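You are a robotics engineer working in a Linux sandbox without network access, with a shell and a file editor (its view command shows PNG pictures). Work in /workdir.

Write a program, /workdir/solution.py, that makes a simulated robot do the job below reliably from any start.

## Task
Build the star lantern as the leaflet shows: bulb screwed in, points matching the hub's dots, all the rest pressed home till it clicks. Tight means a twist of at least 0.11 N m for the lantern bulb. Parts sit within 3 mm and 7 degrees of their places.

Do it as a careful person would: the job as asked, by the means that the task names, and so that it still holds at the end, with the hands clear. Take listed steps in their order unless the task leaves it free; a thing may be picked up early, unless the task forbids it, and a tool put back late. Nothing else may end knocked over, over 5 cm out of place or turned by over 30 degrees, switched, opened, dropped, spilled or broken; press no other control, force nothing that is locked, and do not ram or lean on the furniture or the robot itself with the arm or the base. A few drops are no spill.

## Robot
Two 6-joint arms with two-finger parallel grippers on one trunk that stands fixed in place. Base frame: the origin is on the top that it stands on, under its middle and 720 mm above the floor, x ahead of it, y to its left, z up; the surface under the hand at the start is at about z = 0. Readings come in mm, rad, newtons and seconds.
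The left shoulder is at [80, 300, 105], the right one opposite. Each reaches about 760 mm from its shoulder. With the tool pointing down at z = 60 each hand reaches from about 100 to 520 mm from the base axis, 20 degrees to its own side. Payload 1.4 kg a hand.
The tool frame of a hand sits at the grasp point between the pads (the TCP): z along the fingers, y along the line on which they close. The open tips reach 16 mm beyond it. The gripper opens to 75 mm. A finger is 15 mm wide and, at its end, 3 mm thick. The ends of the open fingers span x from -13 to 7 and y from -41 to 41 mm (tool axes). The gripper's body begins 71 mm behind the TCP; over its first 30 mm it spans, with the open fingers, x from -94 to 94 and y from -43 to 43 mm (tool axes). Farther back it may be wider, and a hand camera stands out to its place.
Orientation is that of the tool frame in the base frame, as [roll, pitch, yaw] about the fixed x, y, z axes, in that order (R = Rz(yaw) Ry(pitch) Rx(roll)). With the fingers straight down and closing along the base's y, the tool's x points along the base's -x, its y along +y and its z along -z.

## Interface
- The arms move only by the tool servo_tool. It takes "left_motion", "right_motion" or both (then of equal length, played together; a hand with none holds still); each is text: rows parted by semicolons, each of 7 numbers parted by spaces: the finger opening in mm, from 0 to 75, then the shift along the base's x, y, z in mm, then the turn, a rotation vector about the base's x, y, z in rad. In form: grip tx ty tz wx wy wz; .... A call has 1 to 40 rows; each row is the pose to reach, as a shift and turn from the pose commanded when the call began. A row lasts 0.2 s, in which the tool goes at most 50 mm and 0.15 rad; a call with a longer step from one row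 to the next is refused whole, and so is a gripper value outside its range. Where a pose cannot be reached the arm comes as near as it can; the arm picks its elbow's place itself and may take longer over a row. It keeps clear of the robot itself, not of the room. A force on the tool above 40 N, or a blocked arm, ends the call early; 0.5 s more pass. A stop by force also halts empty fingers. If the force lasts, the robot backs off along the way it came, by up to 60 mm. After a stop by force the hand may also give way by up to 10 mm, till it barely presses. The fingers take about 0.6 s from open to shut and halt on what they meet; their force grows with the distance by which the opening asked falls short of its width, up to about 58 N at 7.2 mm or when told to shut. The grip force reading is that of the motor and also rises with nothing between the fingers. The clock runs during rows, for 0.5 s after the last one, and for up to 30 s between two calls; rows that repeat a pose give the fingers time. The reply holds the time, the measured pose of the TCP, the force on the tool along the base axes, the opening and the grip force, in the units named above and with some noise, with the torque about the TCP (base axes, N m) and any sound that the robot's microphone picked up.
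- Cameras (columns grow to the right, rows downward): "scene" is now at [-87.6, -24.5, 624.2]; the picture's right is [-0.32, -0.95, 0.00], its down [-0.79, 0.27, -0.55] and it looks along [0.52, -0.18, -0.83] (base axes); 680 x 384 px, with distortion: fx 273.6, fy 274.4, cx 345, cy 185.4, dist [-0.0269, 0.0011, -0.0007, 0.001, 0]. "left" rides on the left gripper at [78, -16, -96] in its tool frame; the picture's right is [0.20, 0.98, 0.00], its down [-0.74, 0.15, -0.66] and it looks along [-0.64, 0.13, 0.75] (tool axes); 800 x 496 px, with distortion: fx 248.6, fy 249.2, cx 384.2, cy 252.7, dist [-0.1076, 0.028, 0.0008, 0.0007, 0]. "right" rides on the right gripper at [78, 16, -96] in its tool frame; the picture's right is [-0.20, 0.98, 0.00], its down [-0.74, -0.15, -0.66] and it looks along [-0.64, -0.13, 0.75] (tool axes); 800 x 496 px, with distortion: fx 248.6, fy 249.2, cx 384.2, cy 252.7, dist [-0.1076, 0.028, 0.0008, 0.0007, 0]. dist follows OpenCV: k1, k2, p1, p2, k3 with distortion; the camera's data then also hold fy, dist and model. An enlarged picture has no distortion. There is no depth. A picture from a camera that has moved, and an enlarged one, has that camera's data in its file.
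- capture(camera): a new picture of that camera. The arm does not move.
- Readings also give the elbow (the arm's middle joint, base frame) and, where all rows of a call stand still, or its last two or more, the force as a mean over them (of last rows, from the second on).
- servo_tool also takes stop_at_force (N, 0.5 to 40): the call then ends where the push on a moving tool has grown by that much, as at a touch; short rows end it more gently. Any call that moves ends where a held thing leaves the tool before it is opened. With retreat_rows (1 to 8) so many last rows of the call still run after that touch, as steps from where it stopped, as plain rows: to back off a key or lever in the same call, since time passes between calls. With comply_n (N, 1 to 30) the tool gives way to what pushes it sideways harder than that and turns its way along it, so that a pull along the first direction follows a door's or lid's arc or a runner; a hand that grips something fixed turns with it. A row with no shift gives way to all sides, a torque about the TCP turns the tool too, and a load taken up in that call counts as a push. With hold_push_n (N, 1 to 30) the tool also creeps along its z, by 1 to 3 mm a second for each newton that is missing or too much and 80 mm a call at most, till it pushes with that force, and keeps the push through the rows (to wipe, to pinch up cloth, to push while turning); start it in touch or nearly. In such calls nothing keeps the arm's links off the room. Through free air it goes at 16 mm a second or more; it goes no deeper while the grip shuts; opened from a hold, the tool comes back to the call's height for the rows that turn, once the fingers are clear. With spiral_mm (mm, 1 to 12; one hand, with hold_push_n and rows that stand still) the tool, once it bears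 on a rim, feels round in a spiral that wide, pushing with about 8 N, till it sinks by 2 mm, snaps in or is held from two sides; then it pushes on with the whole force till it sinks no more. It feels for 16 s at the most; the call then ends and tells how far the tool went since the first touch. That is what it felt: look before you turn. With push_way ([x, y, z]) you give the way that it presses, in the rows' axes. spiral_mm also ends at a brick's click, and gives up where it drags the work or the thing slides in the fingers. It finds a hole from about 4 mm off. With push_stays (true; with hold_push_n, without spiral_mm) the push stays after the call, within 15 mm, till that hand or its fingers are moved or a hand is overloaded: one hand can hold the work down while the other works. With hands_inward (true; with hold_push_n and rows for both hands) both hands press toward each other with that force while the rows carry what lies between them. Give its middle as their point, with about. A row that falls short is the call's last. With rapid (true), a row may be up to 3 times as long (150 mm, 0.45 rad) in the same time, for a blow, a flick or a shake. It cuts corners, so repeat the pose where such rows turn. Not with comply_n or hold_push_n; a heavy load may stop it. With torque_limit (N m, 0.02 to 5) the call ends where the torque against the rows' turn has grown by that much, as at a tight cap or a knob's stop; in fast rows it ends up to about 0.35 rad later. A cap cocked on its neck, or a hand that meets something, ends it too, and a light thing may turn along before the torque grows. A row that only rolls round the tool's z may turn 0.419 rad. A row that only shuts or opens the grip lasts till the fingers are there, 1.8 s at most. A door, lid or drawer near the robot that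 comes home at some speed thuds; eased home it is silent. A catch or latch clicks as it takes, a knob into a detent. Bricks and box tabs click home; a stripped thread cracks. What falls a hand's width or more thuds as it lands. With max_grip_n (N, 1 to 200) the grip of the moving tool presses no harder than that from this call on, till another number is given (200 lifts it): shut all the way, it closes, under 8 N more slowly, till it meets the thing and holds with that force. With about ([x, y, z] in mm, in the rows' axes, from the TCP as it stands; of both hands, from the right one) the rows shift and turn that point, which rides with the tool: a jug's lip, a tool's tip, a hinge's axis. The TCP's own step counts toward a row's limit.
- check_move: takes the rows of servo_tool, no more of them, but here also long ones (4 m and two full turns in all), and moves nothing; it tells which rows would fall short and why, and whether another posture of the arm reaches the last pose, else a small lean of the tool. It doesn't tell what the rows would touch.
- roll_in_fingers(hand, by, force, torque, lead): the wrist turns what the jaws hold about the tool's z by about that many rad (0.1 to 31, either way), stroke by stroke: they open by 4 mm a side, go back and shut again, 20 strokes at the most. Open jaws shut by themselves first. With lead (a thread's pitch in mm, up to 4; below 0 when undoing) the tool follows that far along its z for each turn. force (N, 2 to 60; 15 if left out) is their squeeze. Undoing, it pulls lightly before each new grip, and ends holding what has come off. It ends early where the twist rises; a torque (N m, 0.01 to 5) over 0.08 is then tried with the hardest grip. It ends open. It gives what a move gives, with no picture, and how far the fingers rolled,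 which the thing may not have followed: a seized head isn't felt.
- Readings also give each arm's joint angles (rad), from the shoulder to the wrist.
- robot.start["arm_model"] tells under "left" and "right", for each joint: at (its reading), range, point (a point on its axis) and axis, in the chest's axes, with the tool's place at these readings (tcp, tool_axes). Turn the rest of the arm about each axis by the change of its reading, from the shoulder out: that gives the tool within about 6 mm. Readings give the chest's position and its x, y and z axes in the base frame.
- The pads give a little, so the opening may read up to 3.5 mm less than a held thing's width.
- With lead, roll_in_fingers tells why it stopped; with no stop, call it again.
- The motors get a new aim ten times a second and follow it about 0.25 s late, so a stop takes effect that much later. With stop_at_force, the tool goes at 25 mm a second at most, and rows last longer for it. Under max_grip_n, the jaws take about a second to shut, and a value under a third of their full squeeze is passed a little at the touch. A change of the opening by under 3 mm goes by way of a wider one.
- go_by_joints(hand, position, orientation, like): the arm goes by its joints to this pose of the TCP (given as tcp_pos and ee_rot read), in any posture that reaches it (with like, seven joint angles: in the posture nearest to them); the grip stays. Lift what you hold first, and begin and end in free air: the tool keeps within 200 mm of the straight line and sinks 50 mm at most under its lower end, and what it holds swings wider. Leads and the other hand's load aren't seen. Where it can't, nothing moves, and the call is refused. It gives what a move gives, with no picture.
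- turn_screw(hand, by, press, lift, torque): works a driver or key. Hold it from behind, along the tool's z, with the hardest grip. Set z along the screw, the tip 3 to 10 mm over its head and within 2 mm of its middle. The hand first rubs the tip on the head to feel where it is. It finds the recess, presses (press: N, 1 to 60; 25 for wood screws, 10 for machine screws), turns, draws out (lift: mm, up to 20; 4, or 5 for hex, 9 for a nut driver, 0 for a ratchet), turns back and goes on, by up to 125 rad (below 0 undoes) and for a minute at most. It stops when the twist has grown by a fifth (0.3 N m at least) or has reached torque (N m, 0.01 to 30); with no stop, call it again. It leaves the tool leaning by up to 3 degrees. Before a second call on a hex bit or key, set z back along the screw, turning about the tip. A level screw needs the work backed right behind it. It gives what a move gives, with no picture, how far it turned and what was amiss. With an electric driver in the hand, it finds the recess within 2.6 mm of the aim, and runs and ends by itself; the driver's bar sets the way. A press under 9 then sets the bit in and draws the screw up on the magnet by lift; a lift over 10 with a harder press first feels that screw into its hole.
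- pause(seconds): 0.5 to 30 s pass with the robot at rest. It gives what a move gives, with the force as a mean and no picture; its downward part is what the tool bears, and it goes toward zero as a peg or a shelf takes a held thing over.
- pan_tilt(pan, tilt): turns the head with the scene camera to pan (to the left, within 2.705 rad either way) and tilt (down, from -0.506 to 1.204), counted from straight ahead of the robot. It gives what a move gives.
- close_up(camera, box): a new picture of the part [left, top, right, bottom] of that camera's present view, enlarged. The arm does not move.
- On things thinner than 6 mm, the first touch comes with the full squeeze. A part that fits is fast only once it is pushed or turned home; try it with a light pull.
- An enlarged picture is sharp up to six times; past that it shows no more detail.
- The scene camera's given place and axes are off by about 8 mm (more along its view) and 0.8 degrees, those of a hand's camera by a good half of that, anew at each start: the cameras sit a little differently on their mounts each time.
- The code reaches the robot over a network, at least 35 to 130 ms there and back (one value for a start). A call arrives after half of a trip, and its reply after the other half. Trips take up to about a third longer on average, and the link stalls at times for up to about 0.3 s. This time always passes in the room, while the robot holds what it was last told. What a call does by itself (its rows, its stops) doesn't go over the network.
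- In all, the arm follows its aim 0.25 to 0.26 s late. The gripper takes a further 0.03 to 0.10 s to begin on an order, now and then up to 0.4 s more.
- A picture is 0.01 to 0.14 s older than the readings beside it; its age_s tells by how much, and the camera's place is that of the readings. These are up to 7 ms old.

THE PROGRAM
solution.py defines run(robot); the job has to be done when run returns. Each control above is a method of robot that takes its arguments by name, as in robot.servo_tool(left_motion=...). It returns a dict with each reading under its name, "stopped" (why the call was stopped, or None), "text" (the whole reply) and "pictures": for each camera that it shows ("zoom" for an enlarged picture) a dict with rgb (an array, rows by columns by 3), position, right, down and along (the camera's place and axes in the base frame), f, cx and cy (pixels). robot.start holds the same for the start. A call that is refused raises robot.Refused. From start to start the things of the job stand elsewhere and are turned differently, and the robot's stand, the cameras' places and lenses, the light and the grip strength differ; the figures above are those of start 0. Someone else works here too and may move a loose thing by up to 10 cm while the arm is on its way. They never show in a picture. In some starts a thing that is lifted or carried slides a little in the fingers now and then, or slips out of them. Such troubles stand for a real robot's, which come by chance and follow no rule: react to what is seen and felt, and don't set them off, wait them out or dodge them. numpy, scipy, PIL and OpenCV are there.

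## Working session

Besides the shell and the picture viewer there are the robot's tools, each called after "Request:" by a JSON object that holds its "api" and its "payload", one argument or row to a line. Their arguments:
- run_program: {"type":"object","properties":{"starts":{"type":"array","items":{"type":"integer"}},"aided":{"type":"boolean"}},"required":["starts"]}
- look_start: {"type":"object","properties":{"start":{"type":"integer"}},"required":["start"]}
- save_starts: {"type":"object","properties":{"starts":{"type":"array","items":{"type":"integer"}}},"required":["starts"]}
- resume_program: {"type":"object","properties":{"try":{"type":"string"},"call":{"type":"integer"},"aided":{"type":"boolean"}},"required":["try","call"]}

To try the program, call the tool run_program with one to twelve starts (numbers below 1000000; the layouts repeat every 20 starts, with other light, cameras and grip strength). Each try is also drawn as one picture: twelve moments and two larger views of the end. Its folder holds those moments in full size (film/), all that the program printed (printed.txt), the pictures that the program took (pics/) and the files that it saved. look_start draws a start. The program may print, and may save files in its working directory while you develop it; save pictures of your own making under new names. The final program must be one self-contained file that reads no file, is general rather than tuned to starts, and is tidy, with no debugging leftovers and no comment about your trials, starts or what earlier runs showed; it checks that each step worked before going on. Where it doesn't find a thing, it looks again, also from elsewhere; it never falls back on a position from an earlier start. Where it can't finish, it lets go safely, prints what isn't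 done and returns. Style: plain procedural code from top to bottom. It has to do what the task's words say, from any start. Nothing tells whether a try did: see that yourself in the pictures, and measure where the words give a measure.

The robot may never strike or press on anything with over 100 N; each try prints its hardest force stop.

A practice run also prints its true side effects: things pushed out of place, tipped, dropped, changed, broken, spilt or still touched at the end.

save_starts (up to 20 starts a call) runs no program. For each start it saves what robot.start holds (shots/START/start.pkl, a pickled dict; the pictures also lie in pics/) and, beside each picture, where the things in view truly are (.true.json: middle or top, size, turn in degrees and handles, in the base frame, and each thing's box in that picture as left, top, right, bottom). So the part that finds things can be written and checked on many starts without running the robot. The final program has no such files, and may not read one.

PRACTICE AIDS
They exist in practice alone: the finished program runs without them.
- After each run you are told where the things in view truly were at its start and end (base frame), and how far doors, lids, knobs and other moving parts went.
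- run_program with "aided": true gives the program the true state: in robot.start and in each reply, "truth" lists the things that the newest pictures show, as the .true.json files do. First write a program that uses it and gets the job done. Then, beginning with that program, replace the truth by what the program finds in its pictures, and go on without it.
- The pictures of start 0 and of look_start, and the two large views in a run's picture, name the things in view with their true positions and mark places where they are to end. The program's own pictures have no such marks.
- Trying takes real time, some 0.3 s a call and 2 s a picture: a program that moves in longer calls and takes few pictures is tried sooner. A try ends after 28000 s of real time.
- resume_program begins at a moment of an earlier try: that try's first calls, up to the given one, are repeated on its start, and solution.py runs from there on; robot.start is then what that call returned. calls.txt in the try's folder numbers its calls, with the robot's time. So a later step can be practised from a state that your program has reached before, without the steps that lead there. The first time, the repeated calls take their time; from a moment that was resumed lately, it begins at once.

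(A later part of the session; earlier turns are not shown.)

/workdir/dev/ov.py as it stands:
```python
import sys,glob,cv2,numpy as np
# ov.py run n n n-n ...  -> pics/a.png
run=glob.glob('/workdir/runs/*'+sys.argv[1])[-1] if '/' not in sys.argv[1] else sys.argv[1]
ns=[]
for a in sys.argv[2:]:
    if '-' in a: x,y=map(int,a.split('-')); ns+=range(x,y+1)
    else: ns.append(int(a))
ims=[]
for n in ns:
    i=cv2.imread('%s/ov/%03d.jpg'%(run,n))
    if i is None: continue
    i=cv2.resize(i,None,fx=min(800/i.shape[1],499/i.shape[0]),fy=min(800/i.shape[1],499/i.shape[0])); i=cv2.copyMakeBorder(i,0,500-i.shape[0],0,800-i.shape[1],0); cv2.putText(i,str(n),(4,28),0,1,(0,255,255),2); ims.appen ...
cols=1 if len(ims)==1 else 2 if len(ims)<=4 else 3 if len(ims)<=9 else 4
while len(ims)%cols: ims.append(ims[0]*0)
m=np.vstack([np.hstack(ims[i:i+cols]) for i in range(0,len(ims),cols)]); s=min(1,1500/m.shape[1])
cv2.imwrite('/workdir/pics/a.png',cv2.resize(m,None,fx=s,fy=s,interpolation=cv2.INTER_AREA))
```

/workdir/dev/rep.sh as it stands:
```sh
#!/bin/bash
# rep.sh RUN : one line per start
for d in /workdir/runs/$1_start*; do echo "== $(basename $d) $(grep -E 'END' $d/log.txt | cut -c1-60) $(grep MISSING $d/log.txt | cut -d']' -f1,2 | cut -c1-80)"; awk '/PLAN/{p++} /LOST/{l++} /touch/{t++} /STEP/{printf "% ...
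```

Request:
{"api": "run_program", "payload": {
  "starts": [0,2,3,4,5,6,7,8,9,11,16,19],
  "aided": true
}}

```text
start 0: the program ran to its end; ended at 2267 s after 1703 calls; force stops 2, the hardest at 44 N; side effects: none; picture: runs/016_start0/film.png
truly, at the start (base frame, mm): red star point middle [623.0, 161.0, 13.0], turned -161.0 degrees; yellow star point middle [144.0, 110.0, 13.0], turned 43.0 degrees; yellow star point middle [451.0, 117.0, 22.0], turned 61.0 degrees; green star point middle [371.0, 329.0, 13.0], turned -138.0 degrees; green star point middle [325.0, 197.0, 22.0], turned 50.0 degrees; lantern bulb middle [436.0, -18.0, 26.0], turned 175.0 degrees; short battery middle [448.0, -325.0, 24.0], turned 150.0 degrees; short battery middle [347.0, -466.0, 24.0], turned -100.0 degrees; locking ring middle [347.0, -243.0, 19.0], turned 107.0 degrees; lantern dome middle [157.0, -464.0, 30.0], turned 166.0 degrees; tassel middle [179.0, -253.0, 9.0], turned 22.0 degrees; tassel middle [263.0, -297.0, 18.0], turned 13.0 degrees; hanging loop middle [276.0, -430.0, 30.0], turned -90.0 degrees; lantern hub middle [377.0, -100.0, 19.0], turned -90.0 degrees; black project board middle [385.0, -100.0, 15.0], turned -90.0 degrees; star lantern leaflet middle [653.0, -410.0, 133.0], turned -90.0 degrees
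truly, at the end (base frame, mm): red star point middle [473.0, -97.0, 22.0], turned -91.0 degrees; yellow star point middle [419.0, -21.0, 22.0], turned -17.0 degrees; yellow star point middle [420.0, -171.0, 22.0], turned -161.0 degrees; green star point middle [331.0, -143.0, 22.0], turned 127.0 degrees; green star point middle [331.0, -50.0, 22.0], turned 54.0 degrees; lantern bulb middle [395.0, -96.0, 34.0], turned 35.0 degrees; locking ring middle [395.0, -96.0, 32.0], turned 105.0 degrees; lantern dome middle [395.0, -96.0, 55.0], turned 90.0 degrees; tassel middle [279.0, -12.0, 22.0], turned 53.0 degrees; tassel middle [169.0, -170.0, 9.0], turned -133.0 degrees; hanging loop middle [561.0, -100.0, 14.0], turned 91.0 degrees; small yellow t-shirt middle [656.0, -21.0, 32.0], its own corners (two of the hem, then the upper outer ends) [[577.0, -25.0, 1.0], [649.0, -17.0, 1.0], [705.0, -119.0, 1.0], [601.0, 56.0, 1.0]], the middle of its top edge [740.0, -44.0, 5.0], 21% lying open; black project board middle [397.0, -96.0, 15.0], turned -90.0 degrees; lantern hub middle [389.0, -96.0, 19.0], turned -90.0 degrees; star lantern leaflet middle [656.0, -409.0, 133.0], turned -90.0 degrees
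FAILED bulb
FAILED tassel
FAILED loop
The lantern is built.

start 2: the program ran to its end; ended at 1798 s after 1427 calls; force stops 0; side effects: none; picture: runs/016_start2/film.png
truly, at the start (base frame, mm): red star point middle [300.0, 347.0, 22.0], turned 154.0 degrees; yellow star point middle [282.0, 523.0, 22.0], turned 103.0 degrees; yellow star point middle [205.0, 252.0, 22.0], turned -92.0 degrees; green star point middle [404.0, 552.0, 17.0], turned -76.0 degrees; green star point middle [124.0, 140.0, 13.0], turned -35.0 degrees; lantern bulb middle [451.0, 224.0, 26.0], turned 91.0 degrees; short battery middle [390.0, -13.0, 24.0], turned -36.0 degrees; short battery middle [451.0, 112.0, 24.0], turned -131.0 degrees; locking ring middle [364.0, -118.0, 19.0], turned 92.0 degrees; lantern dome middle [415.0, -252.0, 36.0], turned 156.0 degrees; tassel middle [310.0, -43.0, 18.0], turned 90.0 degrees; tassel middle [136.0, -218.0, 9.0], turned -62.0 degrees; hanging loop middle [226.0, -180.0, 30.0], turned -90.0 degrees; lantern hub middle [327.0, 150.0, 19.0], turned -90.0 degrees; black project board middle [335.0, 150.0, 15.0], turned -90.0 degrees; small yellow t-shirt middle [606.0, 229.0, 32.0], its own corners (two of the hem, then the upper outer ends) [[527.0, 225.0, 1.0], [599.0, 233.0, 1.0], [655.0, 131.0, 1.0], [551.0, 306.0, 1.0]], the middle of its top edge [690.0, 206.0, 5.0], 21% lying open
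truly, at the end (base frame, mm): red star point middle [383.0, 339.0, 22.0], turned -4.0 degrees; yellow star point middle [282.0, 523.0, 22.0], turned 103.0 degrees; yellow star point middle [206.0, 252.0, 22.0], turned -92.0 degrees; green star point middle [404.0, 553.0, 17.0], turned -76.0 degrees; green star point middle [124.0, 140.0, 13.0], turned -35.0 degrees; lantern bulb middle [471.0, 92.0, 34.0], turned -100.0 degrees; short battery middle [360.0, 1.0, 24.0], turned -40.0 degrees; short battery middle [457.0, 105.0, 33.0], turned -131.0 degrees; locking ring middle [364.0, -118.0, 19.0], turned 92.0 degrees; lantern dome middle [415.0, -253.0, 36.0], turned 156.0 degrees; tassel middle [310.0, -44.0, 18.0], turned 90.0 degrees; star lantern leaflet middle [609.0, -164.0, 133.0], turned -90.0 degrees; black project board middle [335.0, 150.0, 15.0], turned -90.0 degrees
FAILED bulb
FAILED battery
FAILED battery
FAILED red point
Not done: the red point and what follows it are not in place

start 3: the program ran to its end; ended at 1825 s after 1508 calls; force stops 0; side effects: none; picture: runs/016_start3/film.png
truly, at the start (base frame, mm): red star point middle [477.0, 24.0, 22.0], turned -78.0 degrees; yellow star point middle [503.0, -298.0, 22.0], turned 175.0 degrees; yellow star point middle [266.0, 144.0, 22.0], turned 77.0 degrees; green star point middle [448.0, 236.0, 13.0], turned -16.0 degrees; green star point middle [282.0, -64.0, 22.0], turned 113.0 degrees; lantern bulb middle [194.0, -306.0, 17.0], turned 11.0 degrees; short battery middle [329.0, -541.0, 24.0], turned -18.0 degrees; locking ring middle [222.0, -203.0, 19.0], turned -94.0 degrees; lantern dome middle [404.0, -411.0, 39.0], turned 84.0 degrees; tassel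 middle [359.0, -335.0, 18.0], turned 80.0 degrees; tassel middle [190.0, -537.0, 9.0], turned -127.0 degrees; hanging loop middle [276.0, -530.0, 30.0], turned -90.0 degrees; lantern hub middle [377.0, -200.0, 19.0], turned -90.0 degrees; black project board middle [385.0, -200.0, 15.0], turned -90.0 degrees; small yellow t-shirt middle [656.0, -121.0, 32.0], its own corners (two of the hem, then the upper outer ends) [[577.0, -125.0, 1.0], [649.0, -117.0, 1.0], [705.0, -219.0, 1.0], [601.0, -44.0, 1.0]], the middle of its top edge [740.0, -144.0, 5.0], 21% lying open; star lantern leaflet middle [653.0, -510.0, 133.0], turned -90.0 degrees
truly, at the end (base frame, mm): red star point middle [486.0, 16.0, 22.0], turned -75.0 degrees; yellow star point middle [503.0, -298.0, 22.0], turned 175.0 degrees; yellow star point middle [266.0, 144.0, 22.0], turned 76.0 degrees; green star point middle [448.0, 236.0, 13.0], turned -16.0 degrees; green star point middle [282.0, -64.0, 22.0], turned 112.0 degrees; lantern bulb middle [382.0, -197.0, 34.0], turned 71.0 degrees; short battery middle [322.0, -540.0, 24.0], turned -16.0 degrees; short battery middle [217.0, -473.0, 15.0], turned -98.0 degrees; locking ring middle [220.0, -203.0, 18.0], turned -90.0 degrees; lantern dome middle [404.0, -411.0, 39.0], turned 84.0 degrees; tassel middle [359.0, -335.0, 18.0], turned 80.0 degrees; tassel middle [190.0, -537.0, 9.0], turned -127.0 degrees; hanging loop middle [276.0, -530.0, 30.0], turned -90.0 degrees; lantern hub middle [376.0, -196.0, 19.0], turned -105.0 degrees; black project board middle [385.0, -200.0, 15.0], turned -90.0 degrees
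FAILED bulb
FAILED battery
FAILED battery
FAILED red point
Not done: the red point and what follows it are not in place

start 4: the program ran to its end; ended at 1343 s after 1166 calls; force stops 0; side effects: none; picture: runs/016_start4/film.png
truly, at the start (base frame, mm): red star point middle [398.0, 180.0, 22.0], turned 9.0 degrees; yellow star point middle [170.0, -21.0, 21.0], turned -83.0 degrees; yellow star point middle [288.0, 167.0, 22.0], turned -115.0 degrees; green star point middle [484.0, 326.0, 22.0], turned 163.0 degrees; green star point middle [130.0, 181.0, 14.0], turned 65.0 degrees; lantern bulb middle [180.0, -111.0, 26.0], turned -115.0 degrees; short battery middle [256.0, -290.0, 24.0], turned -150.0 degrees; short battery middle [454.0, -218.0, 24.0], turned 175.0 degrees; locking ring middle [359.0, -191.0, 19.0], turned 23.0 degrees; lantern dome middle [389.0, -332.0, 39.0], turned -28.0 degrees; tassel middle [327.0, -492.0, 9.0], turned -14.0 degrees; tassel middle [145.0, -279.0, 9.0], turned 175.0 degrees; hanging loop middle [226.0, -380.0, 30.0], turned -90.0 degrees; star lantern leaflet middle [603.0, -360.0, 133.0], turned -90.0 degrees; lantern hub middle [327.0, -50.0, 19.0], turned -90.0 degrees; black project board middle [335.0, -50.0, 15.0], turned -90.0 degrees
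truly, at the end (base frame, mm): red star point middle [400.0, 142.0, 22.0], turned -30.0 degrees; yellow star point middle [169.0, -22.0, 20.0], turned -85.0 degrees; yellow star point middle [288.0, 167.0, 22.0], turned -115.0 degrees; green star point middle [484.0, 326.0, 22.0], turned 163.0 degrees; green star point middle [129.0, 181.0, 14.0], turned 65.0 degrees; short battery middle [454.0, -218.0, 24.0], turned 175.0 degrees; locking ring middle [359.0, -191.0, 19.0], turned 24.0 degrees; lantern dome middle [389.0, -332.0, 39.0], turned -27.0 degrees; tassel middle [327.0, -492.0, 9.0], turned -14.0 degrees; lantern hub middle [175.0, -112.0, 19.0], turned -90.0 degrees
FAILED bulb
FAILED battery
FAILED battery
FAILED red point
Not done: the red point and what follows it are not in place

start 5: the program ran to its end; ended at 1422 s after 1233 calls; force stops 0; side effects: none; picture: runs/016_start5/film.png
truly, at the start (base frame, mm): red star point middle [556.0, 67.0, 20.0], turned -69.0 degrees; yellow star point middle [245.0, -43.0, 22.0], turned 152.0 degrees; yellow star point middle [162.0, 116.0, 13.0], turned -64.0 degrees; green star point middle [432.0, 138.0, 22.0], turned -149.0 degrees; green star point middle [141.0, -176.0, 13.0], turned -119.0 degrees; lantern bulb middle [423.0, -64.0, 26.0], turned 18.0 degrees; short battery middle [155.0, -469.0, 15.0], turned 166.0 degrees; short battery middle [253.0, -416.0, 24.0], turned -29.0 degrees; locking ring middle [387.0, -443.0, 19.0], turned -10.0 degrees; lantern dome middle [383.0, -594.0, 37.0], turned -39.0 degrees; tassel middle [278.0, -163.0, 18.0], turned -11.0 degrees; tassel middle [170.0, -389.0, 9.0], turned -116.0 degrees; hanging loop middle [276.0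, -530.0, 30.0], turned -90.0 degrees
truly, at the end (base frame, mm): red star point middle [359.0, -10.0, 22.0], turned -89.0 degrees; yellow star point middle [246.0, -43.0, 22.0], turned 152.0 degrees; yellow star point middle [162.0, 116.0, 13.0], turned -64.0 degrees; green star point middle [432.0, 138.0, 22.0], turned -149.0 degrees; green star point middle [141.0, -176.0, 13.0], turned -119.0 degrees; lantern bulb middle [255.0, -401.0, 40.0], turned 81.0 degrees; short battery middle [155.0, -469.0, 15.0], turned 166.0 degrees; short battery middle [252.0, -420.0, 41.0], turned -22.0 degrees; locking ring middle [387.0, -443.0, 19.0], turned -10.0 degrees; lantern dome middle [383.0, -594.0, 37.0], turned -39.0 degrees; tassel middle [278.0, -163.0, 18.0], turned -11.0 degrees; tassel middle [167.0, -390.0, 9.0], turned -119.0 degrees; hanging loop middle [276.0, -530.0, 30.0], turned -90.0 degrees; lantern hub middle [252.0, -399.0, 24.0], turned -104.0 degrees; black project board middle [385.0, -200.0, 15.0], turned -90.0 degrees
FAILED bulb
FAILED battery
FAILED battery
FAILED red point
Not done: the red point and what follows it are not in place

start 6: the program ran to its end; ended at 1647 s after 1345 calls; force stops 0; side effects: none; picture: runs/016_start6/film.png
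truly, at the start (base frame, mm): red star point middle [498.0, 20.0, 22.0], turned 150.0 degrees; yellow star point middle [234.0, -89.0, 22.0], turned -132.0 degrees; yellow star point middle [639.0, 120.0, 13.0], turned 61.0 degrees; green star point middle [424.0, 206.0, 18.0], turned 153.0 degrees; green star point middle [382.0, -69.0, 22.0], turned 130.0 degrees; lantern bulb middle [520.0, -61.0, 26.0], turned -4.0 degrees; short battery middle [288.0, -272.0, 24.0], turned -161.0 degrees; short battery middle [318.0, -517.0, 24.0], turned 31.0 degrees; locking ring middle [435.0, -497.0, 19.0], turned 21.0 degrees; lantern dome middle [205.0, -376.0, 36.0], turned 33.0 degrees; tassel middle [500.0, -211.0, 18.0], turned 21.0 degrees; tassel middle [207.0, -283.0, 10.0], turned 105.0 degrees; hanging loop middle [276.0, -530.0, 30.0], turned -90.0 degrees; lantern hub middle [377.0, -200.0, 19.0], turned -90.0 degrees; black project board middle [385.0, -200.0, 15.0], turned -90.0 degrees; small yellow t-shirt middle [656.0, -121.0, 32.0], its own corners (two of the hem, then the upper outer ends) [[577.0, -125.0, 1.0], [649.0, -117.0, 1.0], [705.0, -219.0, 1.0], [601.0, -44.0, 1.0]], the middle of its top edge [740.0, -144.0, 5.0], 21% lying open
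truly, at the end (base frame, mm): red star point middle [297.0, 15.0, 22.0], turned 61.0 degrees; yellow star point middle [234.0, -89.0, 22.0], turned -132.0 degrees; yellow star point middle [639.0, 120.0, 13.0], turned 61.0 degrees; green star point middle [425.0, 207.0, 17.0], turned 154.0 degrees; green star point middle [382.0, -69.0, 22.0], turned 130.0 degrees; lantern bulb middle [289.0, -248.0, 34.0], turned -3.0 degrees; short battery middle [284.0, -266.0, 32.0], turned -165.0 degrees; short battery middle [333.0, -514.0, 24.0], turned 40.0 degrees; locking ring middle [435.0, -497.0, 19.0], turned 21.0 degrees; lantern dome middle [204.0, -376.0, 36.0], turned 32.0 degrees; tassel middle [207.0, -282.0, 10.0], turned 105.0 degrees; hanging loop middle [277.0, -530.0, 30.0], turned -87.0 degrees; lantern hub middle [283.0, -246.0, 19.0], turned -103.0 degrees; black project board middle [385.0, -200.0, 15.0], turned -90.0 degrees
FAILED bulb
FAILED battery
FAILED battery
FAILED red point
Not done: the red point and what follows it are not in place

start 7: the program ran to its end; ended at 1261 s after 1049 calls; force stops 0; side effects: none; picture: runs/016_start7/film.png
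truly, at the start (base frame, mm): red star point middle [348.0, 250.0, 22.0], turned -66.0 degrees; yellow star point middle [496.0, 165.0, 22.0], turned -157.0 degrees; yellow star point middle [216.0, 266.0, 20.0], turned -91.0 degrees; green star point middle [199.0, 12.0, 16.0], turned 174.0 degrees; green star point middle [151.0, -200.0, 13.0], turned -159.0 degrees; lantern bulb middle [501.0, -400.0, 26.0], turned 118.0 degrees; short battery middle [376.0, -514.0, 15.0], turned -156.0 degrees; short battery middle [394.0, -217.0, 24.0], turned -7.0 degrees; locking ring middle [268.0, -516.0, 15.0], turned 169.0 degrees; lantern dome middle [405.0, -430.0, 39.0], turned -90.0 degrees; tassel middle [192.0, -205.0, 9.0], turned 157.0 degrees; tassel middle [387.0, -334.0, 18.0], turned 137.0 degrees; hanging loop middle [276.0, -430.0, 30.0], turned -90.0 degrees; lantern hub middle [377.0, -100.0, 19.0], turned -90.0 degrees; black project board middle [385.0, -100.0, 15.0], turned -90.0 degrees; small yellow t-shirt middle [656.0, -21.0, 32.0], its own corners (two of the hem, then the upper outer ends) [[577.0, -25.0, 1.0], [649.0, -17.0, 1.0], [705.0, -119.0, 1.0], [601.0, 56.0, 1.0]], the middle of its top edge [740.0, -44.0, 5.0], 21% lying open
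truly, at the end (base frame, mm): red star point middle [463.0, -100.0, 22.0], turned -90.0 degrees; yellow star point middle [408.0, -175.0, 22.0], turned -162.0 degrees; yellow star point middle [408.0, -25.0, 22.0], turned -18.0 degrees; green star point middle [319.0, -54.0, 22.0], turned 54.0 degrees; green star point middle [319.0, -146.0, 22.0], turned 125.0 degrees; locking ring middle [384.0, -100.0, 32.0], turned 91.0 degrees; lantern dome middle [384.0, -100.0, 55.0], turned -46.0 degrees; tassel middle [387.0, -334.0, 18.0], turned 136.0 degrees; hanging loop middle [509.0, -99.0, 31.0], turned -89.0 degrees
FAILED bulb
FAILED tassel
FAILED tassel
The lantern is built.

start 8: the program ran to its end; ended at 1909 s after 1564 calls; force stops 0; side effects: none; picture: runs/016_start8/film.png
truly, at the start (base frame, mm): red star point middle [415.0, -77.0, 22.0], turned 9.0 degrees; yellow star point middle [422.0, 161.0, 22.0], turned 26.0 degrees; yellow star point middle [131.0, -107.0, 22.0], turned -135.0 degrees; green star point middle [225.0, 172.0, 22.0], turned 169.0 degrees; green star point middle [114.0, 27.0, 20.0], turned -119.0 degrees; lantern bulb middle [295.0, -623.0, 17.0], turned -131.0 degrees; short battery middle [266.0, -343.0, 24.0], turned 159.0 degrees; locking ring middle [321.0, -445.0, 19.0], turned 81.0 degrees; lantern dome middle [179.0, -600.0, 36.0], turned 88.0 degrees; tassel middle [123.0, -447.0, 18.0], turned -27.0 degrees; tassel middle [177.0, -344.0, 18.0], turned 130.0 degrees; hanging loop middle [176.0, -530.0, 30.0], turned -90.0 degrees; lantern hub middle [277.0, -200.0, 19.0], turned -90.0 degrees; black project board middle [285.0, -200.0, 15.0], turned -90.0 degrees; small yellow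 t-shirt middle [556.0, -121.0, 32.0], its own corners (two of the hem, then the upper outer ends) [[477.0, -125.0, 1.0], [549.0, -117.0, 1.0], [605.0, -219.0, 1.0], [501.0, -44.0, 1.0]], the middle of its top edge [640.0, -144.0, 5.0], 21% lying open; star lantern leaflet middle [553.0, -510.0, 133.0], turned -90.0 degrees
truly, at the end (base frame, mm): red star point middle [363.0, -199.0, 22.0], turned -89.0 degrees; yellow star point middle [308.0, -275.0, 22.0], turned -162.0 degrees; yellow star point middle [307.0, -125.0, 22.0], turned -18.0 degrees; green star point middle [219.0, -154.0, 22.0], turned 55.0 degrees; green star point middle [219.0, -246.0, 22.0], turned 126.0 degrees; short battery middle [234.0, -464.0, 24.0], turned 155.0 degrees; short battery middle [265.0, -343.0, 24.0], turned 153.0 degrees; locking ring middle [283.0, -199.0, 32.0], turned 37.0 degrees; lantern dome middle [283.0, -199.0, 55.0], turned -146.0 degrees; tassel middle [166.0, -117.0, 22.0], turned 54.0 degrees; tassel middle [182.0, -1.0, 18.0], turned -91.0 degrees; hanging loop middle [409.0, -198.0, 30.0], turned -89.0 degrees; lantern hub middle [278.0, -199.0, 19.0], turned -90.0 degrees; black project board middle [285.0, -200.0, 15.0], turned -90.0 degrees; star lantern leaflet middle [553.0, -510.0, 133.0], turned -90.0 degrees
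FAILED bulb
FAILED battery
FAILED battery
FAILED tassel
The lantern is built.

start 9: the program ran to its end; ended at 1340 s after 1335 calls; force stops 0; side effects: none; picture: runs/016_start9/film.png
truly, at the start (base frame, mm): red star point middle [456.0, 237.0, 13.0], turned 18.0 degrees; yellow star point middle [484.0, -69.0, 22.0], turned -114.0 degrees; yellow star point middle [249.0, -228.0, 22.0], turned 154.0 degrees; green star point middle [326.0, 158.0, 22.0], turned -4.0 degrees; green star point middle [240.0, -1.0, 22.0], turned 15.0 degrees; lantern bulb middle [496.0, -145.0, 26.0], turned 36.0 degrees; short battery middle [366.0, -603.0, 15.0], turned -131.0 degrees; short battery middle [309.0, -329.0, 24.0], turned -162.0 degrees; locking ring middle [419.0, -349.0, 19.0], turned -160.0 degrees; lantern dome middle [405.0, -530.0, 39.0], turned -90.0 degrees; tassel middle [205.0, -408.0, 10.0], turned 105.0 degrees; tassel middle [427.0, -619.0, 9.0], turned -48.0 degrees; hanging loop middle [276.0, -530.0, 30.0], turned -90.0 degrees; lantern hub middle [377.0, -200.0, 19.0], turned -90.0 degrees; black project board middle [385.0, -200.0, 15.0], turned -90.0 degrees; small yellow t-shirt middle [656.0, -121.0, 32.0], its own corners (two of the hem, then the upper outer ends) [[577.0, -125.0, 1.0], [649.0, -117.0, 1.0], [705.0, -219.0, 1.0], [601.0, -44.0, 1.0]], the middle of its top edge [740.0, -144.0, 5.0], 21% lying open
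truly, at the end (base frame, mm): red star point middle [364.0, -5.0, 22.0], turned -60.0 degrees; yellow star point middle [484.0, -69.0, 22.0], turned -114.0 degrees; yellow star point middle [248.0, -227.0, 22.0], turned 154.0 degrees; green star point middle [326.0, 159.0, 22.0], turned -4.0 degrees; green star point middle [240.0, -1.0, 22.0], turned 15.0 degrees; lantern bulb middle [338.0, -600.0, 32.0], turned 90.0 degrees; short battery middle [351.0, -587.0, 33.0], turned -142.0 degrees; short battery middle [326.0, -614.0, 27.0], turned 158.0 degrees; locking ring middle [419.0, -349.0, 19.0], turned -160.0 degrees; lantern dome middle [405.0, -530.0, 39.0], turned -90.0 degrees; tassel middle [205.0, -407.0, 10.0], turned 106.0 degrees; tassel middle [423.0, -621.0, 9.0], turned -34.0 degrees; hanging loop middle [276.0, -530.0, 30.0], turned -90.0 degrees; lantern hub middle [334.0, -594.0, 17.0], turned -132.0 degrees; black project board middle [385.0, -200.0, 15.0], turned -90.0 degrees
FAILED bulb
FAILED battery
FAILED red point
Not done: the red point and what follows it are not in place

start 11: the program ran to its end; ended at 1218 s after 970 calls; force stops 0; side effects: none; picture: runs/016_start11/film.png
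truly, at the start (base frame, mm): red star point middle [450.0, 236.0, 22.0], turned 121.0 degrees; yellow star point middle [459.0, 59.0, 22.0], turned 5.0 degrees; yellow star point middle [320.0, 297.0, 18.0], turned 80.0 degrees; green star point middle [137.0, 154.0, 13.0], turned -10.0 degrees; green star point middle [94.0, -112.0, 13.0], turned -161.0 degrees; lantern bulb middle [247.0, -506.0, 17.0], turned 4.0 degrees; short battery middle [497.0, -181.0, 24.0], turned 39.0 degrees; short battery middle [480.0, -209.0, 24.0], turned -94.0 degrees; locking ring middle [405.0, -315.0, 19.0], turned -90.0 degrees; lantern dome middle [201.0, -343.0, 36.0], turned -149.0 degrees; tassel middle [195.0, -236.0, 12.0], turned -155.0 degrees; tassel middle [262.0, -57.0, 18.0], turned 32.0 degrees; hanging loop middle [276.0, -430.0, 30.0], turned -90.0 degrees; lantern hub middle [377.0, -100.0, 19.0], turned -90.0 degrees; black project board middle [385.0, -100.0, 15.0], turned -90.0 degrees; star lantern leaflet middle [653.0, -410.0, 133.0], turned -90.0 degrees
truly, at the end (base frame, mm): red star point middle [463.0, -100.0, 22.0], turned -89.0 degrees; yellow star point middle [409.0, -25.0, 22.0], turned -18.0 degrees; yellow star point middle [407.0, -176.0, 22.0], turned -163.0 degrees; green star point middle [319.0, -55.0, 22.0], turned 55.0 degrees; locking ring middle [385.0, -99.0, 36.0], turned -88.0 degrees; lantern dome middle [386.0, -97.0, 59.0], turned 106.0 degrees; hanging loop middle [510.0, -99.0, 31.0], turned -92.0 degrees
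FAILED bulb
FAILED tassel
FAILED tassel
The lantern is built.

start 16: the program ran to its end; ended at 957 s after 779 calls; force stops 0; side effects: none; picture: runs/016_start16/film.png
truly, at the start (base frame, mm): red star point middle [565.0, 149.0, 19.0], turned -74.0 degrees; yellow star point middle [461.0, 25.0, 22.0], turned 96.0 degrees; yellow star point middle [244.0, 173.0, 22.0], turned -31.0 degrees; green star point middle [524.0, 257.0, 22.0], turned 103.0 degrees; green star point middle [138.0, -15.0, 13.0], turned -97.0 degrees; lantern bulb middle [234.0, -173.0, 26.0], turned -14.0 degrees; short battery middle [460.0, -499.0, 6.0], turned -180.0 degrees; short battery middle [344.0, -430.0, 24.0], turned -161.0 degrees; locking ring middle [411.0, -284.0, 19.0], turned 180.0 degrees; lantern dome middle [275.0, -270.0, 39.0], turned -66.0 degrees; tassel middle [182.0, -48.0, 9.0], turned 149.0 degrees; tassel middle [404.0, -515.0, 12.0], turned -2.0 degrees; hanging loop middle [276.0, -430.0, 30.0], turned -90.0 degrees; lantern hub middle [377.0, -100.0, 19.0], turned -90.0 degrees; black project board middle [385.0, -100.0, 15.0], turned -90.0 degrees; small yellow t-shirt middle [656.0, -21.0, 32.0], its own corners (two of the hem, then the upper outer ends) [[577.0, -25.0, 1.0], [649.0, -17.0, 1.0], [705.0, -119.0, 1.0], [601.0, 56.0, 1.0]], the middle of its top edge [740.0, -44.0, 5.0], 21% lying open
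truly, at the end (base frame, mm): red star point middle [327.0, 57.0, 22.0], turned -121.0 degrees; yellow star point middle [461.0, 25.0, 22.0], turned 95.0 degrees; yellow star point middle [244.0, 174.0, 22.0], turned -31.0 degrees; green star point middle [524.0, 257.0, 22.0], turned 103.0 degrees; green star point middle [138.0, -15.0, 13.0], turned -97.0 degrees; lantern bulb middle [353.0, -410.0, 43.0], turned -24.0 degrees; short battery middle [460.0, -499.0, 6.0], turned -180.0 degrees; short battery middle [349.0, -427.0, 39.0], turned -161.0 degrees; locking ring middle [411.0, -284.0, 19.0], turned 180.0 degrees; lantern dome middle [275.0, -270.0, 39.0], turned -66.0 degrees; tassel middle [182.0, -48.0, 9.0], turned 149.0 degrees; tassel middle [404.0, -516.0, 11.0], turned -2.0 degrees; hanging loop middle [276.0, -430.0, 30.0], turned -90.0 degrees; lantern hub middle [347.0, -406.0, 28.0], turned -103.0 degrees
FAILED bulb
FAILED battery
FAILED battery
FAILED red point
Not done: the red point and what follows it are not in place

start 19: the program ran to its end; ended at 1823 s after 1516 calls; force stops 0; side effects: none; picture: runs/016_start19/film.png
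truly, at the start (base frame, mm): red star point middle [480.0, 44.0, 16.0], turned -69.0 degrees; yellow star point middle [224.0, -41.0, 22.0], turned 128.0 degrees; yellow star point middle [192.0, 140.0, 22.0], turned 169.0 degrees; green star point middle [386.0, 175.0, 22.0], turned -138.0 degrees; green star point middle [374.0, -120.0, 22.0], turned 180.0 degrees; lantern bulb middle [413.0, -321.0, 26.0], turned -25.0 degrees; short battery middle [231.0, -304.0, 24.0], turned -155.0 degrees; short battery middle [406.0, -361.0, 24.0], turned 104.0 degrees; locking ring middle [313.0, -391.0, 19.0], turned 86.0 degrees; lantern dome middle [361.0, -609.0, 35.0], turned 159.0 degrees; tassel middle [97.0, -577.0, 9.0], turned 178.0 degrees; tassel middle [63.0, -513.0, 9.0], turned -77.0 degrees; hanging loop middle [176.0, -530.0, 30.0], turned -90.0 degrees; lantern hub middle [277.0, -200.0, 19.0], turned -90.0 degrees; black project board middle [285.0, -200.0, 15.0], turned -90.0 degrees; small yellow t-shirt middle [556.0, -121.0, 32.0], its own corners (two of the hem, then the upper outer ends) [[477.0, -125.0, 1.0], [549.0, -117.0, 1.0], [605.0, -219.0, 1.0], [501.0, -44.0, 1.0]], the middle of its top edge [640.0, -144.0, 5.0], 21% lying open
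truly, at the end (base frame, mm): red star point middle [321.0, 2.0, 22.0], turned -114.0 degrees; yellow star point middle [223.0, -40.0, 22.0], turned 128.0 degrees; yellow star point middle [192.0, 140.0, 22.0], turned 169.0 degrees; green star point middle [386.0, 175.0, 22.0], turned -138.0 degrees; green star point middle [374.0, -120.0, 22.0], turned 180.0 degrees; lantern bulb middle [286.0, -210.0, 34.0], turned -7.0 degrees; short battery middle [230.0, -307.0, 24.0], turned -158.0 degrees; short battery middle [401.0, -357.0, 24.0], turned 106.0 degrees; locking ring middle [313.0, -391.0, 19.0], turned 86.0 degrees; lantern dome middle [361.0, -610.0, 35.0], turned 159.0 degrees; tassel middle [97.0, -577.0, 9.0], turned 178.0 degrees; tassel middle [63.0, -513.0, 9.0], turned -77.0 degrees; hanging loop middle [176.0, -530.0, 30.0], turned -90.0 degrees; lantern hub middle [281.0, -207.0, 19.0], turned -124.0 degrees; black project board middle [285.0, -200.0, 15.0], turned -90.0 degrees; star lantern leaflet middle [555.0, -566.0, 133.0], turned -90.0 degrees
FAILED bulb
FAILED battery
FAILED battery
FAILED red point
Not done: the red point and what follows it are not in place
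```

```bash
cd /workdir/dev; ./rep.sh 016; for s in 7 4; do echo; awk '/STEP bulb/{exit} /CHECKPOINT bulb/{f=1} f' ../runs/016_start$s/log.txt | grep -vE "guess|moved|held|star " | cut -c1-190 | head -48; done
```

```text
== 016_start0 [1703 2266s p625] END real 4143 [57 62s p39] MISSING [
bulb-FAIL:416s/p2/t2 batt:85s/p10/t2 batt:43s/p2/t1 red:207s/p6/t8 yell:34s/p1/t1 yell:95s/p3/t1 gree:64s/p1/t3 gree:59s/p2/t1 ring:36s/p1/t1 dome:32s/p1/t1 tass:318s/p3/t15 tass-FAIL:292s/p14/t0 loop-FAIL:524s/p14/t36 
== 016_start11 [970 1218s p405] END real 2210 [98 122s p55] MISSING [
bulb-FAIL:162s/p2/t1 batt:33s/p1/t1 batt:34s/p1/t1 red:72s/p2/t1 yell:35s/p1/t1 yell:59s/p2/t1 gree:69s/p2/t1 gree:109s/p1/t7 ring:27s/p1/t1 dome:29s/p1/t1 tass-FAIL:136s/p14/t0 tass-FAIL:298s/p14/t1 loop:28s/p1/t1 
== 016_start16 [779 956s p296] END real 1733 [53 58s p34] MISSING [
bulb-FAIL:395s/p2/t1 batt-FAIL:164s/p9/t4 batt-FAIL:0s/p1/t0 red-FAIL:335s/p14/t0 
== 016_start19 [1516 1823s p636] END real 3154 [60 60s p42] MISSING [
bulb-FAIL:601s/p9/t2 batt-FAIL:424s/p14/t5 batt-FAIL:387s/p14/t1 red-FAIL:347s/p14/t0 
== 016_start2 [1427 1798s p567] END real 3038 [55 61s p36] MISSING [
bulb-FAIL:494s/p4/t1 batt-FAIL:462s/p14/t1 batt-FAIL:411s/p14/t0 red-FAIL:367s/p14/t0 
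== 016_start3 [1508 1825s p611] END real 3230 [51 56s p33] MISSING [
bulb-FAIL:543s/p4/t1 batt-FAIL:497s/p14/t11 batt-FAIL:380s/p14/t0 red-FAIL:344s/p14/t0 
== 016_start4 [1166 1343s p450] END real 2174 [54 63s p35] MISSING [
bulb-FAIL:177s/p2/t1 batt-FAIL:318s/p14/t0 batt-FAIL:341s/p14/t0 red-FAIL:440s/p14/t0 
== 016_start5 [1233 1422s p608] END real 2563 [95 105s p57] MISSING [
bulb-FAIL:404s/p2/t1 batt-FAIL:168s/p14/t6 batt-FAIL:415s/p14/t0 red-FAIL:326s/p14/t0 
== 016_start6 [1345 1647s p488] END real 2880 [118 113s p76] MISSING [
bulb-FAIL:395s/p2/t1 batt-FAIL:363s/p14/t2 batt-FAIL:368s/p14/t0 red-FAIL:401s/p14/t0 
== 016_start7 [1049 1261s p497] END real 2482 [53 58s p34] MISSING [
bulb-FAIL:507s/p3/t1 batt:213s/p3/t13 batt:39s/p1/t1 red:76s/p2/t1 yell:31s/p1/t1 yell:87s/p2/t3 gree:37s/p2/t1 gree:52s/p3/t1 ring:34s/p2/t1 dome:28s/p1/t1 tass-FAIL:61s/p5/t0 tass-FAIL:0s/p1/t0 loop:34s/p2/t1 
== 016_start8 [1564 1909s p714] END real 3559 [112 130s p64] MISSING [
bulb-FAIL:495s/p5/t1 batt-FAIL:61s/p14/t0 batt-FAIL:51s/p14/t0 red:34s/p1/t1 yell:29s/p1/t1 yell:71s/p2/t1 gree:61s/p2/t1 gree:180s/p5/t8 ring:52s/p3/t2 dome:32s/p1/t1 tass:271s/p10/t8/LOST1 tass-FAIL:379s/p14/t0 loop:60s/p4/t1 
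== 016_start9 [1335 1340s p720] END real 2755 [78 78s p50] MISSING [
bulb-FAIL:409s/p2/t1 batt:44s/p1/t2 batt-FAIL:467s/p14/t8 red-FAIL:338s/p14/t0 

[53 58s p34] CHECKPOINT bulb real 109
[53 58s p34] PLAN bulb right (18, 0, 0) 0 1.4 True [ 390. -106.   20.] [0. 0. 1.]
[56 64s p35] seen from above bulb [-8.  -5.9  0.7] [-1.4 -0.2  0. ] 1.0049457738596628 0
[60 67s p36] approach 22 quality 0.80 off [ 1.1 -0.5 -2.4]
[62 68s p37] approach 0 quality 0.63 off [ 0.4 -1.5 -0.5]
[63 70s p37] gripped bulb 16.9 27.5
[67 74s p39] CHECKPOINT hover bulb real 134
[73 79s p41]   >> bulb touch [-1.9 -0.4 -0.6] [-7.3 -7.  -0. ] [-0.7   0.72 -0.  ] 10
[75 83s p42]   >> bulb felt in [ 0.3 -0.4 -4.5] [-1.  -0.9  0. ]
[79 87s p43] RESULT bulb 0.39 0.47 [-0.7 -2.7  9.7] [-1.2  3.7 -0. ]
[83 92s p44] stroke 0 17.4 ([383.0, -100.0, 40.0], 133.0, 0)
[84 100s p44] turned 88 True [0.0, 0.02, 0.06] ([383.0, -99.0, 40.0], 46.0, 1)
[85 109s p44] turned 176 True [0.0, 0.07, 0.04] ([383.0, -99.0, 39.0], -42.0, 1)
[86 111s p44] turned 190 True [-0.06, 0.02, 0.09] ([383.0, -99.0, 39.0], -56.0, 1)
[91 122s p44] stroke 190 17.2 ([383.0, -100.0, 39.0], -56.0, 0)
[92 133s p44] turned 278 True [0.0, 0.07, 0.07] ([383.0, -99.0, 39.0], -143.0, 1)
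[93 141s p44] turned 366 True [-0.05, -0.04, 0.03] ([383.0, -99.0, 38.0], 129.0, 1)
[94 143s p44] turned 380 True [-0.05, -0.01, 0.08] ([383.0, -99.0, 39.0], 114.0, 1)
[99 154s p44] stroke 380 17.4 ([382.0, -100.0, 38.0], 115.0, 0)
[100 164s p44] turned 467 True [-0.05, 0.05, 0.06] ([383.0, -99.0, 38.0], 27.0, 1)
[101 173s p44] turned 555 True [0.17, -0.1, 0.12] ([383.0, -99.0, 38.0], -60.0, 1)
[102 175s p44] turned 569 True [0.0, -0.07, 0.05] ([383.0, -99.0, 37.0], -75.0, 1)
[107 186s p44] stroke 569 17.2 ([383.0, -99.0, 37.0], -75.0, 0)
[108 197s p44] turned 657 True [-0.03, 0.05, 0.07] ([383.0, -99.0, 38.0], -162.0, 1)
[109 206s p44] turned 744 True [-0.03, 0.02, 0.06] ([383.0, -99.0, 37.0], 111.0, 1)
[110 208s p44] turned 759 True [-0.01, 0.02, 0.06] ([383.0, -100.0, 37.0], 96.0, 1)
[115 218s p44] stroke 759 16.9 ([383.0, -100.0, 36.0], 96.0, 0)
[116 228s p44] turned 847 True [0.08, 0.02, 0.05] ([383.0, -99.0, 36.0], 9.0, 1)
[117 236s p44] turned 934 True [-0.08, 0.03, 0.07] ([383.0, -100.0, 36.0], -79.0, 1)
[118 238s p44] turned 948 True [0.06, -0.01, 0.07] ([384.0, -99.0, 36.0], -93.0, 1)
[123 248s p44] stroke 948 16.9 ([383.0, -99.0, 35.0], -93.0, 0)
[124 258s p44] turned 1036 True [-0.03, 0.04, 0.07] ([383.0, -99.0, 36.0], -180.0, 1)
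[125 269s p44] turned 1122 True [-0.08, 0.08, 0.2] ([383.0, -99.0, 35.0], 139.0, 1)
[126 272s p44] turned 1137 True [-0.01, 0.06, 0.21] ([383.0, -100.0, 35.0], 139.0, 1)
[131 282s p44] stroke 1137 17.4 ([383.0, -100.0, 34.0], 140.0, 0)
[132 297s p44] turned 1224 True [-0.07, -0.05, 0.2] ([383.0, -100.0, 34.0], 139.0, 0)
[133 305s p44] turned 1311 True [0.0, -0.01, 0.07] ([383.0, -99.0, 34.0], 140.0, 0)
[134 307s p44] turned 1323 False [-0.06, -0.05, -0.06] ([383.0, -99.0, 34.0], 140.0, 0)
[135 309s p44] twist False 4.419877375980974 [0.02, 0.14, 0.04] ([383.0, -99.0, 34.0], 140.0, 0)
[141 319s p44] PLAN bulb right (18, 0, 0) 0 1.5 True [ 390. -106.   20.] [0. 0. 1.]
[207 356s p96] no way right None True
[207 356s p96] no way right None True
[217 365s p103] no way left None True
[223 371s p107] no way right None True
[247 383s p127] no way right None True
[260 394s p137] no way left None True
[294 423s p162] no way right None True
[306 434s p171] NO PLAN bulb [(array([ 404., -162.,   19.]), array([-1.  ,  0.06,  0.07]))]

[54 63s p35] CHECKPOINT bulb real 109
[54 63s p35] PLAN bulb right (18, 0, 0) 0 0.0 True [335. -53.  20.] [0. 0. 1.]
[56 67s p36] seen from above bulb [9.9 1.7 1.5] [-0.1 -0.4 -0. ] 0.021137898051448833 0
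[58 69s p37] approach 22 quality 0.73 off [-1.2 -0.6  1. ]
[60 70s p38] approach 0 quality 0.63 off [0.5 1.4 0.3]
[61 72s p38] gripped bulb 16.8 27.3
[65 75s p40] CHECKPOINT hover bulb real 129
[71 80s p42]   >> bulb touch [0.7 1.5 0.8] [-7.3 -7.  -0.1] [-0.7   0.72  0.  ] 10
[73 84s p43]   >> bulb felt in [-2.2  0.4 -0.1] [-0.9 -1.3  0. ]
[116 116s p70] NO PLAN bulb [(array([ 413., -376.,   18.]), array([-1.  , -0.02,  0.02]))]
[165 144s p109] no way right None True
[165 144s p109] no way right None True
[171 147s p114] no way right None True
[171 147s p114] no way right None True
[178 153s p119] no way left None True
[178 153s p119] no way left None True
[185 160s p124] no way right None True
[209 173s p144] no way right None True
[222 186s p154] no way left None True
[254 216s p177] no way right None True
[267 228s p187] no way left None True
```

```bash
cd /workdir/runs; for s in 0 2 3 5 6 8 9 11 16 19; do echo "== $s"; awk '/STEP bulb/{exit} /CHECKPOINT bulb/{f=1} f' 016_start$s/log.txt | grep -E ">>|RESULT|twist|TEXT|LOST" | cut -c1-130 | head -6;  awk '/STEP bulb/{exit} /CHECKPOINT bulb/{f=1} f' 016_start$s/log.txt | grep turned | head -24 | awk '{gsub(/[][,()]/,""); printf "%s:%s:%s:%s ", $5,$9,$12,$13} END{print ""}'; done
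```

```text
== 0
[78 90s p46]   >> bulb touch [-2.2  0.8  0.6] [ 5.  -8.8 -0. ] [-0.87 -0.5  -0.  ] 10
[80 95s p47]   >> bulb felt in [ 6.1 -0.2  1. ] [-0.2  0.9  0. ]
[87 102s p49]   >> bulb touch [-1.8  0.  -2.8] [ 2.9  9.8 -0. ] [ 0.96 -0.26 -0.  ] 10
[89 106s p50]   >> bulb felt in [ 1.  -0.7 -3.7] [0.2 1.2 0. ]
[93 110s p51] RESULT bulb 0.46 0.48 [-0.7  0.2  5.2] [-0.2 -0.3 -0. ]
87:0.02:40.0:-60.0 175:0.08:39.0:-147.0 190:0.09:39.0:-162.0 277:0.07:40.0:111.0 364:0.06:38.0:24.0 379:0.09:38.0:9.0 466:0.04:41.0:-77.0 554:0.09:38.0:-164.0 568:0.07:38.0:-179.0 656:0.05:38.0:95.0 743:0.07:36.0:8.0 758:0.1:36.0:-7.0 846:0.06:38.0:-94.0 933:0.1:36.0:179.0 948:0.09:35.0:164.0 1035:0.08:37.0:78.0 1122:0.18:35.0:39.0 1137:0.19:35.0:39.0 1224:0.2:36.0:34.0 1311:0.18:36.0:34.0 1326:0.17:36.0:34.0 
== 2
[72 79s p43]   >> bulb touch [-3.  -0.7 -0.9] [ 9.9  2.7 -0. ] [ 0.27 -0.96  0.  ] 10
[74 84s p44]   >> bulb felt in [-0.2  0.5 -5.3] [0.5 0.1 0. ]
[78 88s p45] RESULT bulb 0.49 0.50 [-0.7 -0.2  5. ] [ 0.1 -0.4  0. ]
88:0.05:40.0:-68.0 176:0.06:39.0:-156.0 190:0.02:39.0:-171.0 278:0.06:39.0:102.0 366:0.06:38.0:14.0 380:0.06:38.0:0.0 468:0.08:38.0:-87.0 556:0.07:37.0:-175.0 570:0.11:37.0:171.0 658:0.06:36.0:83.0 745:0.09:36.0:-4.0 760:0.09:36.0:-19.0 848:0.12:36.0:-106.0 936:0.04:35.0:166.0 950:0.08:35.0:151.0 1037:0.1:35.0:65.0 1124:0.21:34.0:30.0 1140:0.18:34.0:30.0 1227:0.22:34.0:30.0 1313:0.16:34.0:30.0 1329:0.15:34.0:30.0 
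== 3
[77 86s p43]   >> bulb touch [-1.1  0.7 -0.5] [-8.8  5.1  0. ] [0.5  0.87 0.  ] 10
[79 91s p44]   >> bulb felt in [-0.5  0.5 -4.4] [-0.5  1.   0. ]
[83 95s p45] RESULT bulb 0.44 0.45 [-0.9  0.3  5.7] [-0.4 -0.4 -0. ]
87:0.07:39.0:-11.0 175:0.1:39.0:-98.0 190:0.08:39.0:-114.0 278:0.11:38.0:159.0 365:0.07:38.0:72.0 380:0.05:38.0:57.0 467:0.09:38.0:-30.0 555:0.07:37.0:-118.0 570:0.08:37.0:-132.0 657:0.11:37.0:141.0 744:0.13:36.0:54.0 759:-0.04:36.0:39.0 847:0.08:36.0:-48.0 935:0.08:36.0:-136.0 950:0.08:36.0:-151.0 1037:0.12:34.0:123.0 1124:0.18:34.0:86.0 1138:0.22:34.0:85.0 1225:0.2:34.0:85.0 1312:0.25:34.0:85.0 1327:0.25:35.0:85.0 
== 5
[114 125s p64]   >> bulb touch [-2.9  1.1  0.8] [-9.7  3.  -0. ] [0.28 0.96 0.  ] 10
[116 130s p65]   >> bulb felt in [-0.1  0.8 -3.5] [-0.5 -0.3 -0. ]
[120 133s p66] RESULT bulb 0.46 0.46 [-0.9  0.2  5.4] [-0.2 -0.4 -0. ]
88:0.1:40.0:2.0 175:0.12:40.0:-86.0 190:0.07:40.0:-101.0 278:0.12:39.0:171.0 365:0.11:38.0:84.0 380:0.01:38.0:69.0 468:0.08:38.0:-19.0 555:0.08:37.0:-106.0 570:0.06:37.0:-121.0 658:0.11:37.0:152.0 745:0.07:37.0:64.0 760:0.08:37.0:49.0 847:0.1:36.0:-37.0 935:0.1:35.0:-125.0 950:0.08:35.0:-141.0 1038:0.07:35.0:132.0 1125:0.24:35.0:95.0 1140:0.22:34.0:95.0 1226:0.18:34.0:95.0 1313:0.22:35.0:94.0 1328:0.21:35.0:94.0 
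== 6
[147 139s p85]   >> bulb touch [-1.4 -1.   0. ] [ 0.3 10.2 -0.1] [ 1.   -0.01  0.01] 10
[149 143s p86]   >> bulb felt in [ 0.   0.1 -4.1] [ 0.  -0.1  0. ]
[153 147s p87] RESULT bulb 0.47 0.47 [0.2 0.5 5.5] [-0.3  0.1 -0. ]
88:0.05:39.0:-87.0 175:0.07:39.0:-175.0 190:0.06:39.0:171.0 277:0.08:39.0:85.0 364:0.08:38.0:-2.0 379:0.06:38.0:-17.0 466:0.11:38.0:-104.0 554:0.04:37.0:169.0 569:0.06:37.0:154.0 657:0.1:37.0:67.0 744:0.05:36.0:-21.0 758:0.09:37.0:-35.0 846:0.07:36.0:-121.0 933:0.08:35.0:151.0 948:0.07:35.0:136.0 1035:0.01:35.0:50.0 1122:0.2:34.0:9.0 1137:0.19:34.0:9.0 1224:0.22:34.0:9.0 1310:0.15:34.0:9.0 1326:0.21:34.0:9.0 
== 8
[149 172s p77]   >> bulb touch [-2.7 -0.2 -3.9] [-6.7 -6.3 -0. ] [-0.7   0.71 -0.  ] 10
[151 176s p78]   >> bulb felt in [-1.2 -0.6 -5.4] [-0.8 -2.2  0. ]
[155 180s p79] RESULT bulb 0.46 0.47 [-0.8  0.3  5.4] [-0.3 -0.6  0. ]
88:0.08:39.0:-89.0 175:0.1:40.0:-177.0 189:0.02:41.0:169.0 277:0.08:38.0:81.0 364:0.06:38.0:-6.0 380:0.05:39.0:-21.0 467:0.08:37.0:-108.0 555:0.02:38.0:164.0 570:0.07:38.0:150.0 657:0.06:36.0:62.0 745:0.07:37.0:-25.0 760:0.08:38.0:-41.0 848:0.1:36.0:-128.0 935:0.02:36.0:145.0 950:0.09:36.0:130.0 1037:0.08:34.0:43.0 1124:0.14:35.0:18.0 1140:0.2:35.0:16.0 1227:0.15:34.0:14.0 1314:0.17:35.0:14.0 1329:0.11:36.0:14.0 
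== 9
[102 102s p58]   >> bulb touch [-1.2  0.1 -0.8] [-9.7  0.1  0. ] [0.01 1.   0.01] 10
[104 106s p59]   >> bulb felt in [-0.2  0.1 -4.8] [-0.6 -0.  -0. ]
[108 110s p60] RESULT bulb 0.48 0.48 [-0.9  0.2  5.5] [-0.2 -0.5 -0. ]
[156 312s p61] twist False 2.177399246129923 [0.03, 0.07, 0.24] ([383.0, -200.0, 35.0], 133.0, 1)
87:0.08:40.0:39.0 175:0.07:40.0:-49.0 190:0.07:40.0:-64.0 277:0.11:39.0:-151.0 365:0.09:39.0:121.0 380:0.11:38.0:107.0 467:0.1:38.0:19.0 555:0.12:37.0:-69.0 569:0.05:37.0:-84.0 657:0.11:37.0:-170.0 744:0.05:37.0:102.0 759:0.1:37.0:87.0 846:0.08:36.0:1.0 934:0.08:36.0:-87.0 949:0.07:36.0:-102.0 1036:0.09:35.0:172.0 1122:0.24:35.0:133.0 1138:0.27:35.0:133.0 1224:0.24:34.0:132.0 1310:0.19:35.0:131.0 1327:0.17:35.0:131.0 
== 11
[116 142s p62]   >> bulb touch [-0.9 -0.5 -3. ] [ 6.9 -7.   0. ] [-0.71 -0.71  0.01] 10
[118 146s p63]   >> bulb felt in [ 0.1  0.9 -8.8] [ 0.1  0.3 -0. ]
[122 150s p64] RESULT bulb 0.24 0.15 [-3.6  2.  -0.6] [ 4.2  0.4 -0. ]

== 16
[71 75s p41]   >> bulb touch [-2.5 -0.4 -0.2] [0.3 9.9 0. ] [ 1.   -0.02 -0.  ] 10
[73 80s p42]   >> bulb felt in [-0.9 -0.3 -4.7] [-0.7  2.5  0. ]
[77 83s p43] RESULT bulb 0.50 0.51 [-1.   0.   5.7] [-0.4 -0.2 -0. ]
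87:0.08:40.0:-108.0 175:0.07:39.0:165.0 190:0.05:39.0:150.0 277:0.09:39.0:63.0 365:0.02:39.0:-24.0 379:0.07:38.0:-39.0 467:0.06:39.0:-126.0 555:0.09:38.0:146.0 569:0.02:38.0:132.0 657:0.11:38.0:45.0 744:0.08:37.0:-43.0 759:0.05:37.0:-58.0 847:0.06:39.0:-145.0 935:0.07:36.0:127.0 949:0.07:36.0:112.0 1036:0.08:36.0:26.0 1123:0.21:35.0:-13.0 1138:0.2:35.0:-13.0 1224:0.19:35.0:-13.0 1311:0.21:35.0:-13.0 1327:0.17:35.0:-13.0 
== 19
[106 123s p58]   >> bulb touch [-1.5 -0.2 -2.9] [7.1 7.1 0. ] [ 0.69 -0.72 -0.  ] 10
[108 128s p59]   >> bulb felt in [ 3.2 -0.3 -2.3] [-1.1 -0.4 -0. ]
[114 133s p61]   >> bulb touch [-2.2 -0.6  1.6] [ 6.8 -7.2 -0. ] [-0.72 -0.69  0.  ] 10
[116 138s p62]   >> bulb felt in [ 0.3  0.6 -4.3] [-0.1  0.1 -0. ]
[120 142s p63] RESULT bulb 0.51 0.51 [-0.8  0.3  5.7] [0.3 0.7 0. ]
88:0.1:40.0:-70.0 175:0.08:43.0:-157.0 190:0.02:43.0:-172.0 277:0.12:38.0:101.0 365:0.08:38.0:13.0 380:0.13:38.0:-2.0 467:0.09:38.0:-88.0 554:0.08:38.0:-176.0 570:0.12:38.0:169.0 657:0.06:37.0:84.0 744:0.06:36.0:-4.0 760:0.07:36.0:-19.0 847:0.13:36.0:-105.0 934:0.08:35.0:169.0 950:0.09:36.0:153.0 1037:0.1:35.0:68.0 1124:0.07:35.0:-19.0 1139:0.16:35.0:-31.0 1226:0.17:34.0:-35.0 1312:0.25:35.0:-35.0 1328:0.22:35.0:-36.0 
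```

```bash
cd /workdir/dev; awk -F'[][ ]' '($2>=71 && $2<=82)' ../runs/016_start4/log.txt | cut -c1-150 | head -20; python3 ov.py 016_start4 41-46
```

```text
[71 80s p42] held bulb 0.43 [ 2.8  0.7 -4.6] [ 0.5 -0.7 -0.1]
[71 80s p42] star 0.58 [-0.6  0.7  0. ] [-0.5 -0.7 -0.2]
[71 80s p42]   >> bulb touch [0.7 1.5 0.8] [-7.3 -7.  -0.1] [-0.7   0.72  0.  ] 10
[73 84s p43] held bulb 0.33 [ 0.  0. -0.] [ 0. -0.  0.]
[73 84s p43] star 0.60 [ 0.9 -0.8 -1.7] [0.5 1.3 0.1]
[73 84s p43]   >> bulb felt in [-2.2  0.4 -0.1] [-0.9 -1.3  0. ]
[75 87s p43] moved, off by [-0.3 -1.3  0.2] [-0.3  0.3 -0.4]
[76 87s p44] held bulb 0.34 [-0.  0. -0.] [ 0. -0.  0.]
[76 87s p44] star 0.17 [ 2.2  2.6 -2.7] [-0.2 -0.5  0.5]
[80 92s p44] moved, off by [0.9 1.1 6.5] [ 0.2 -0.  -0.3]
```

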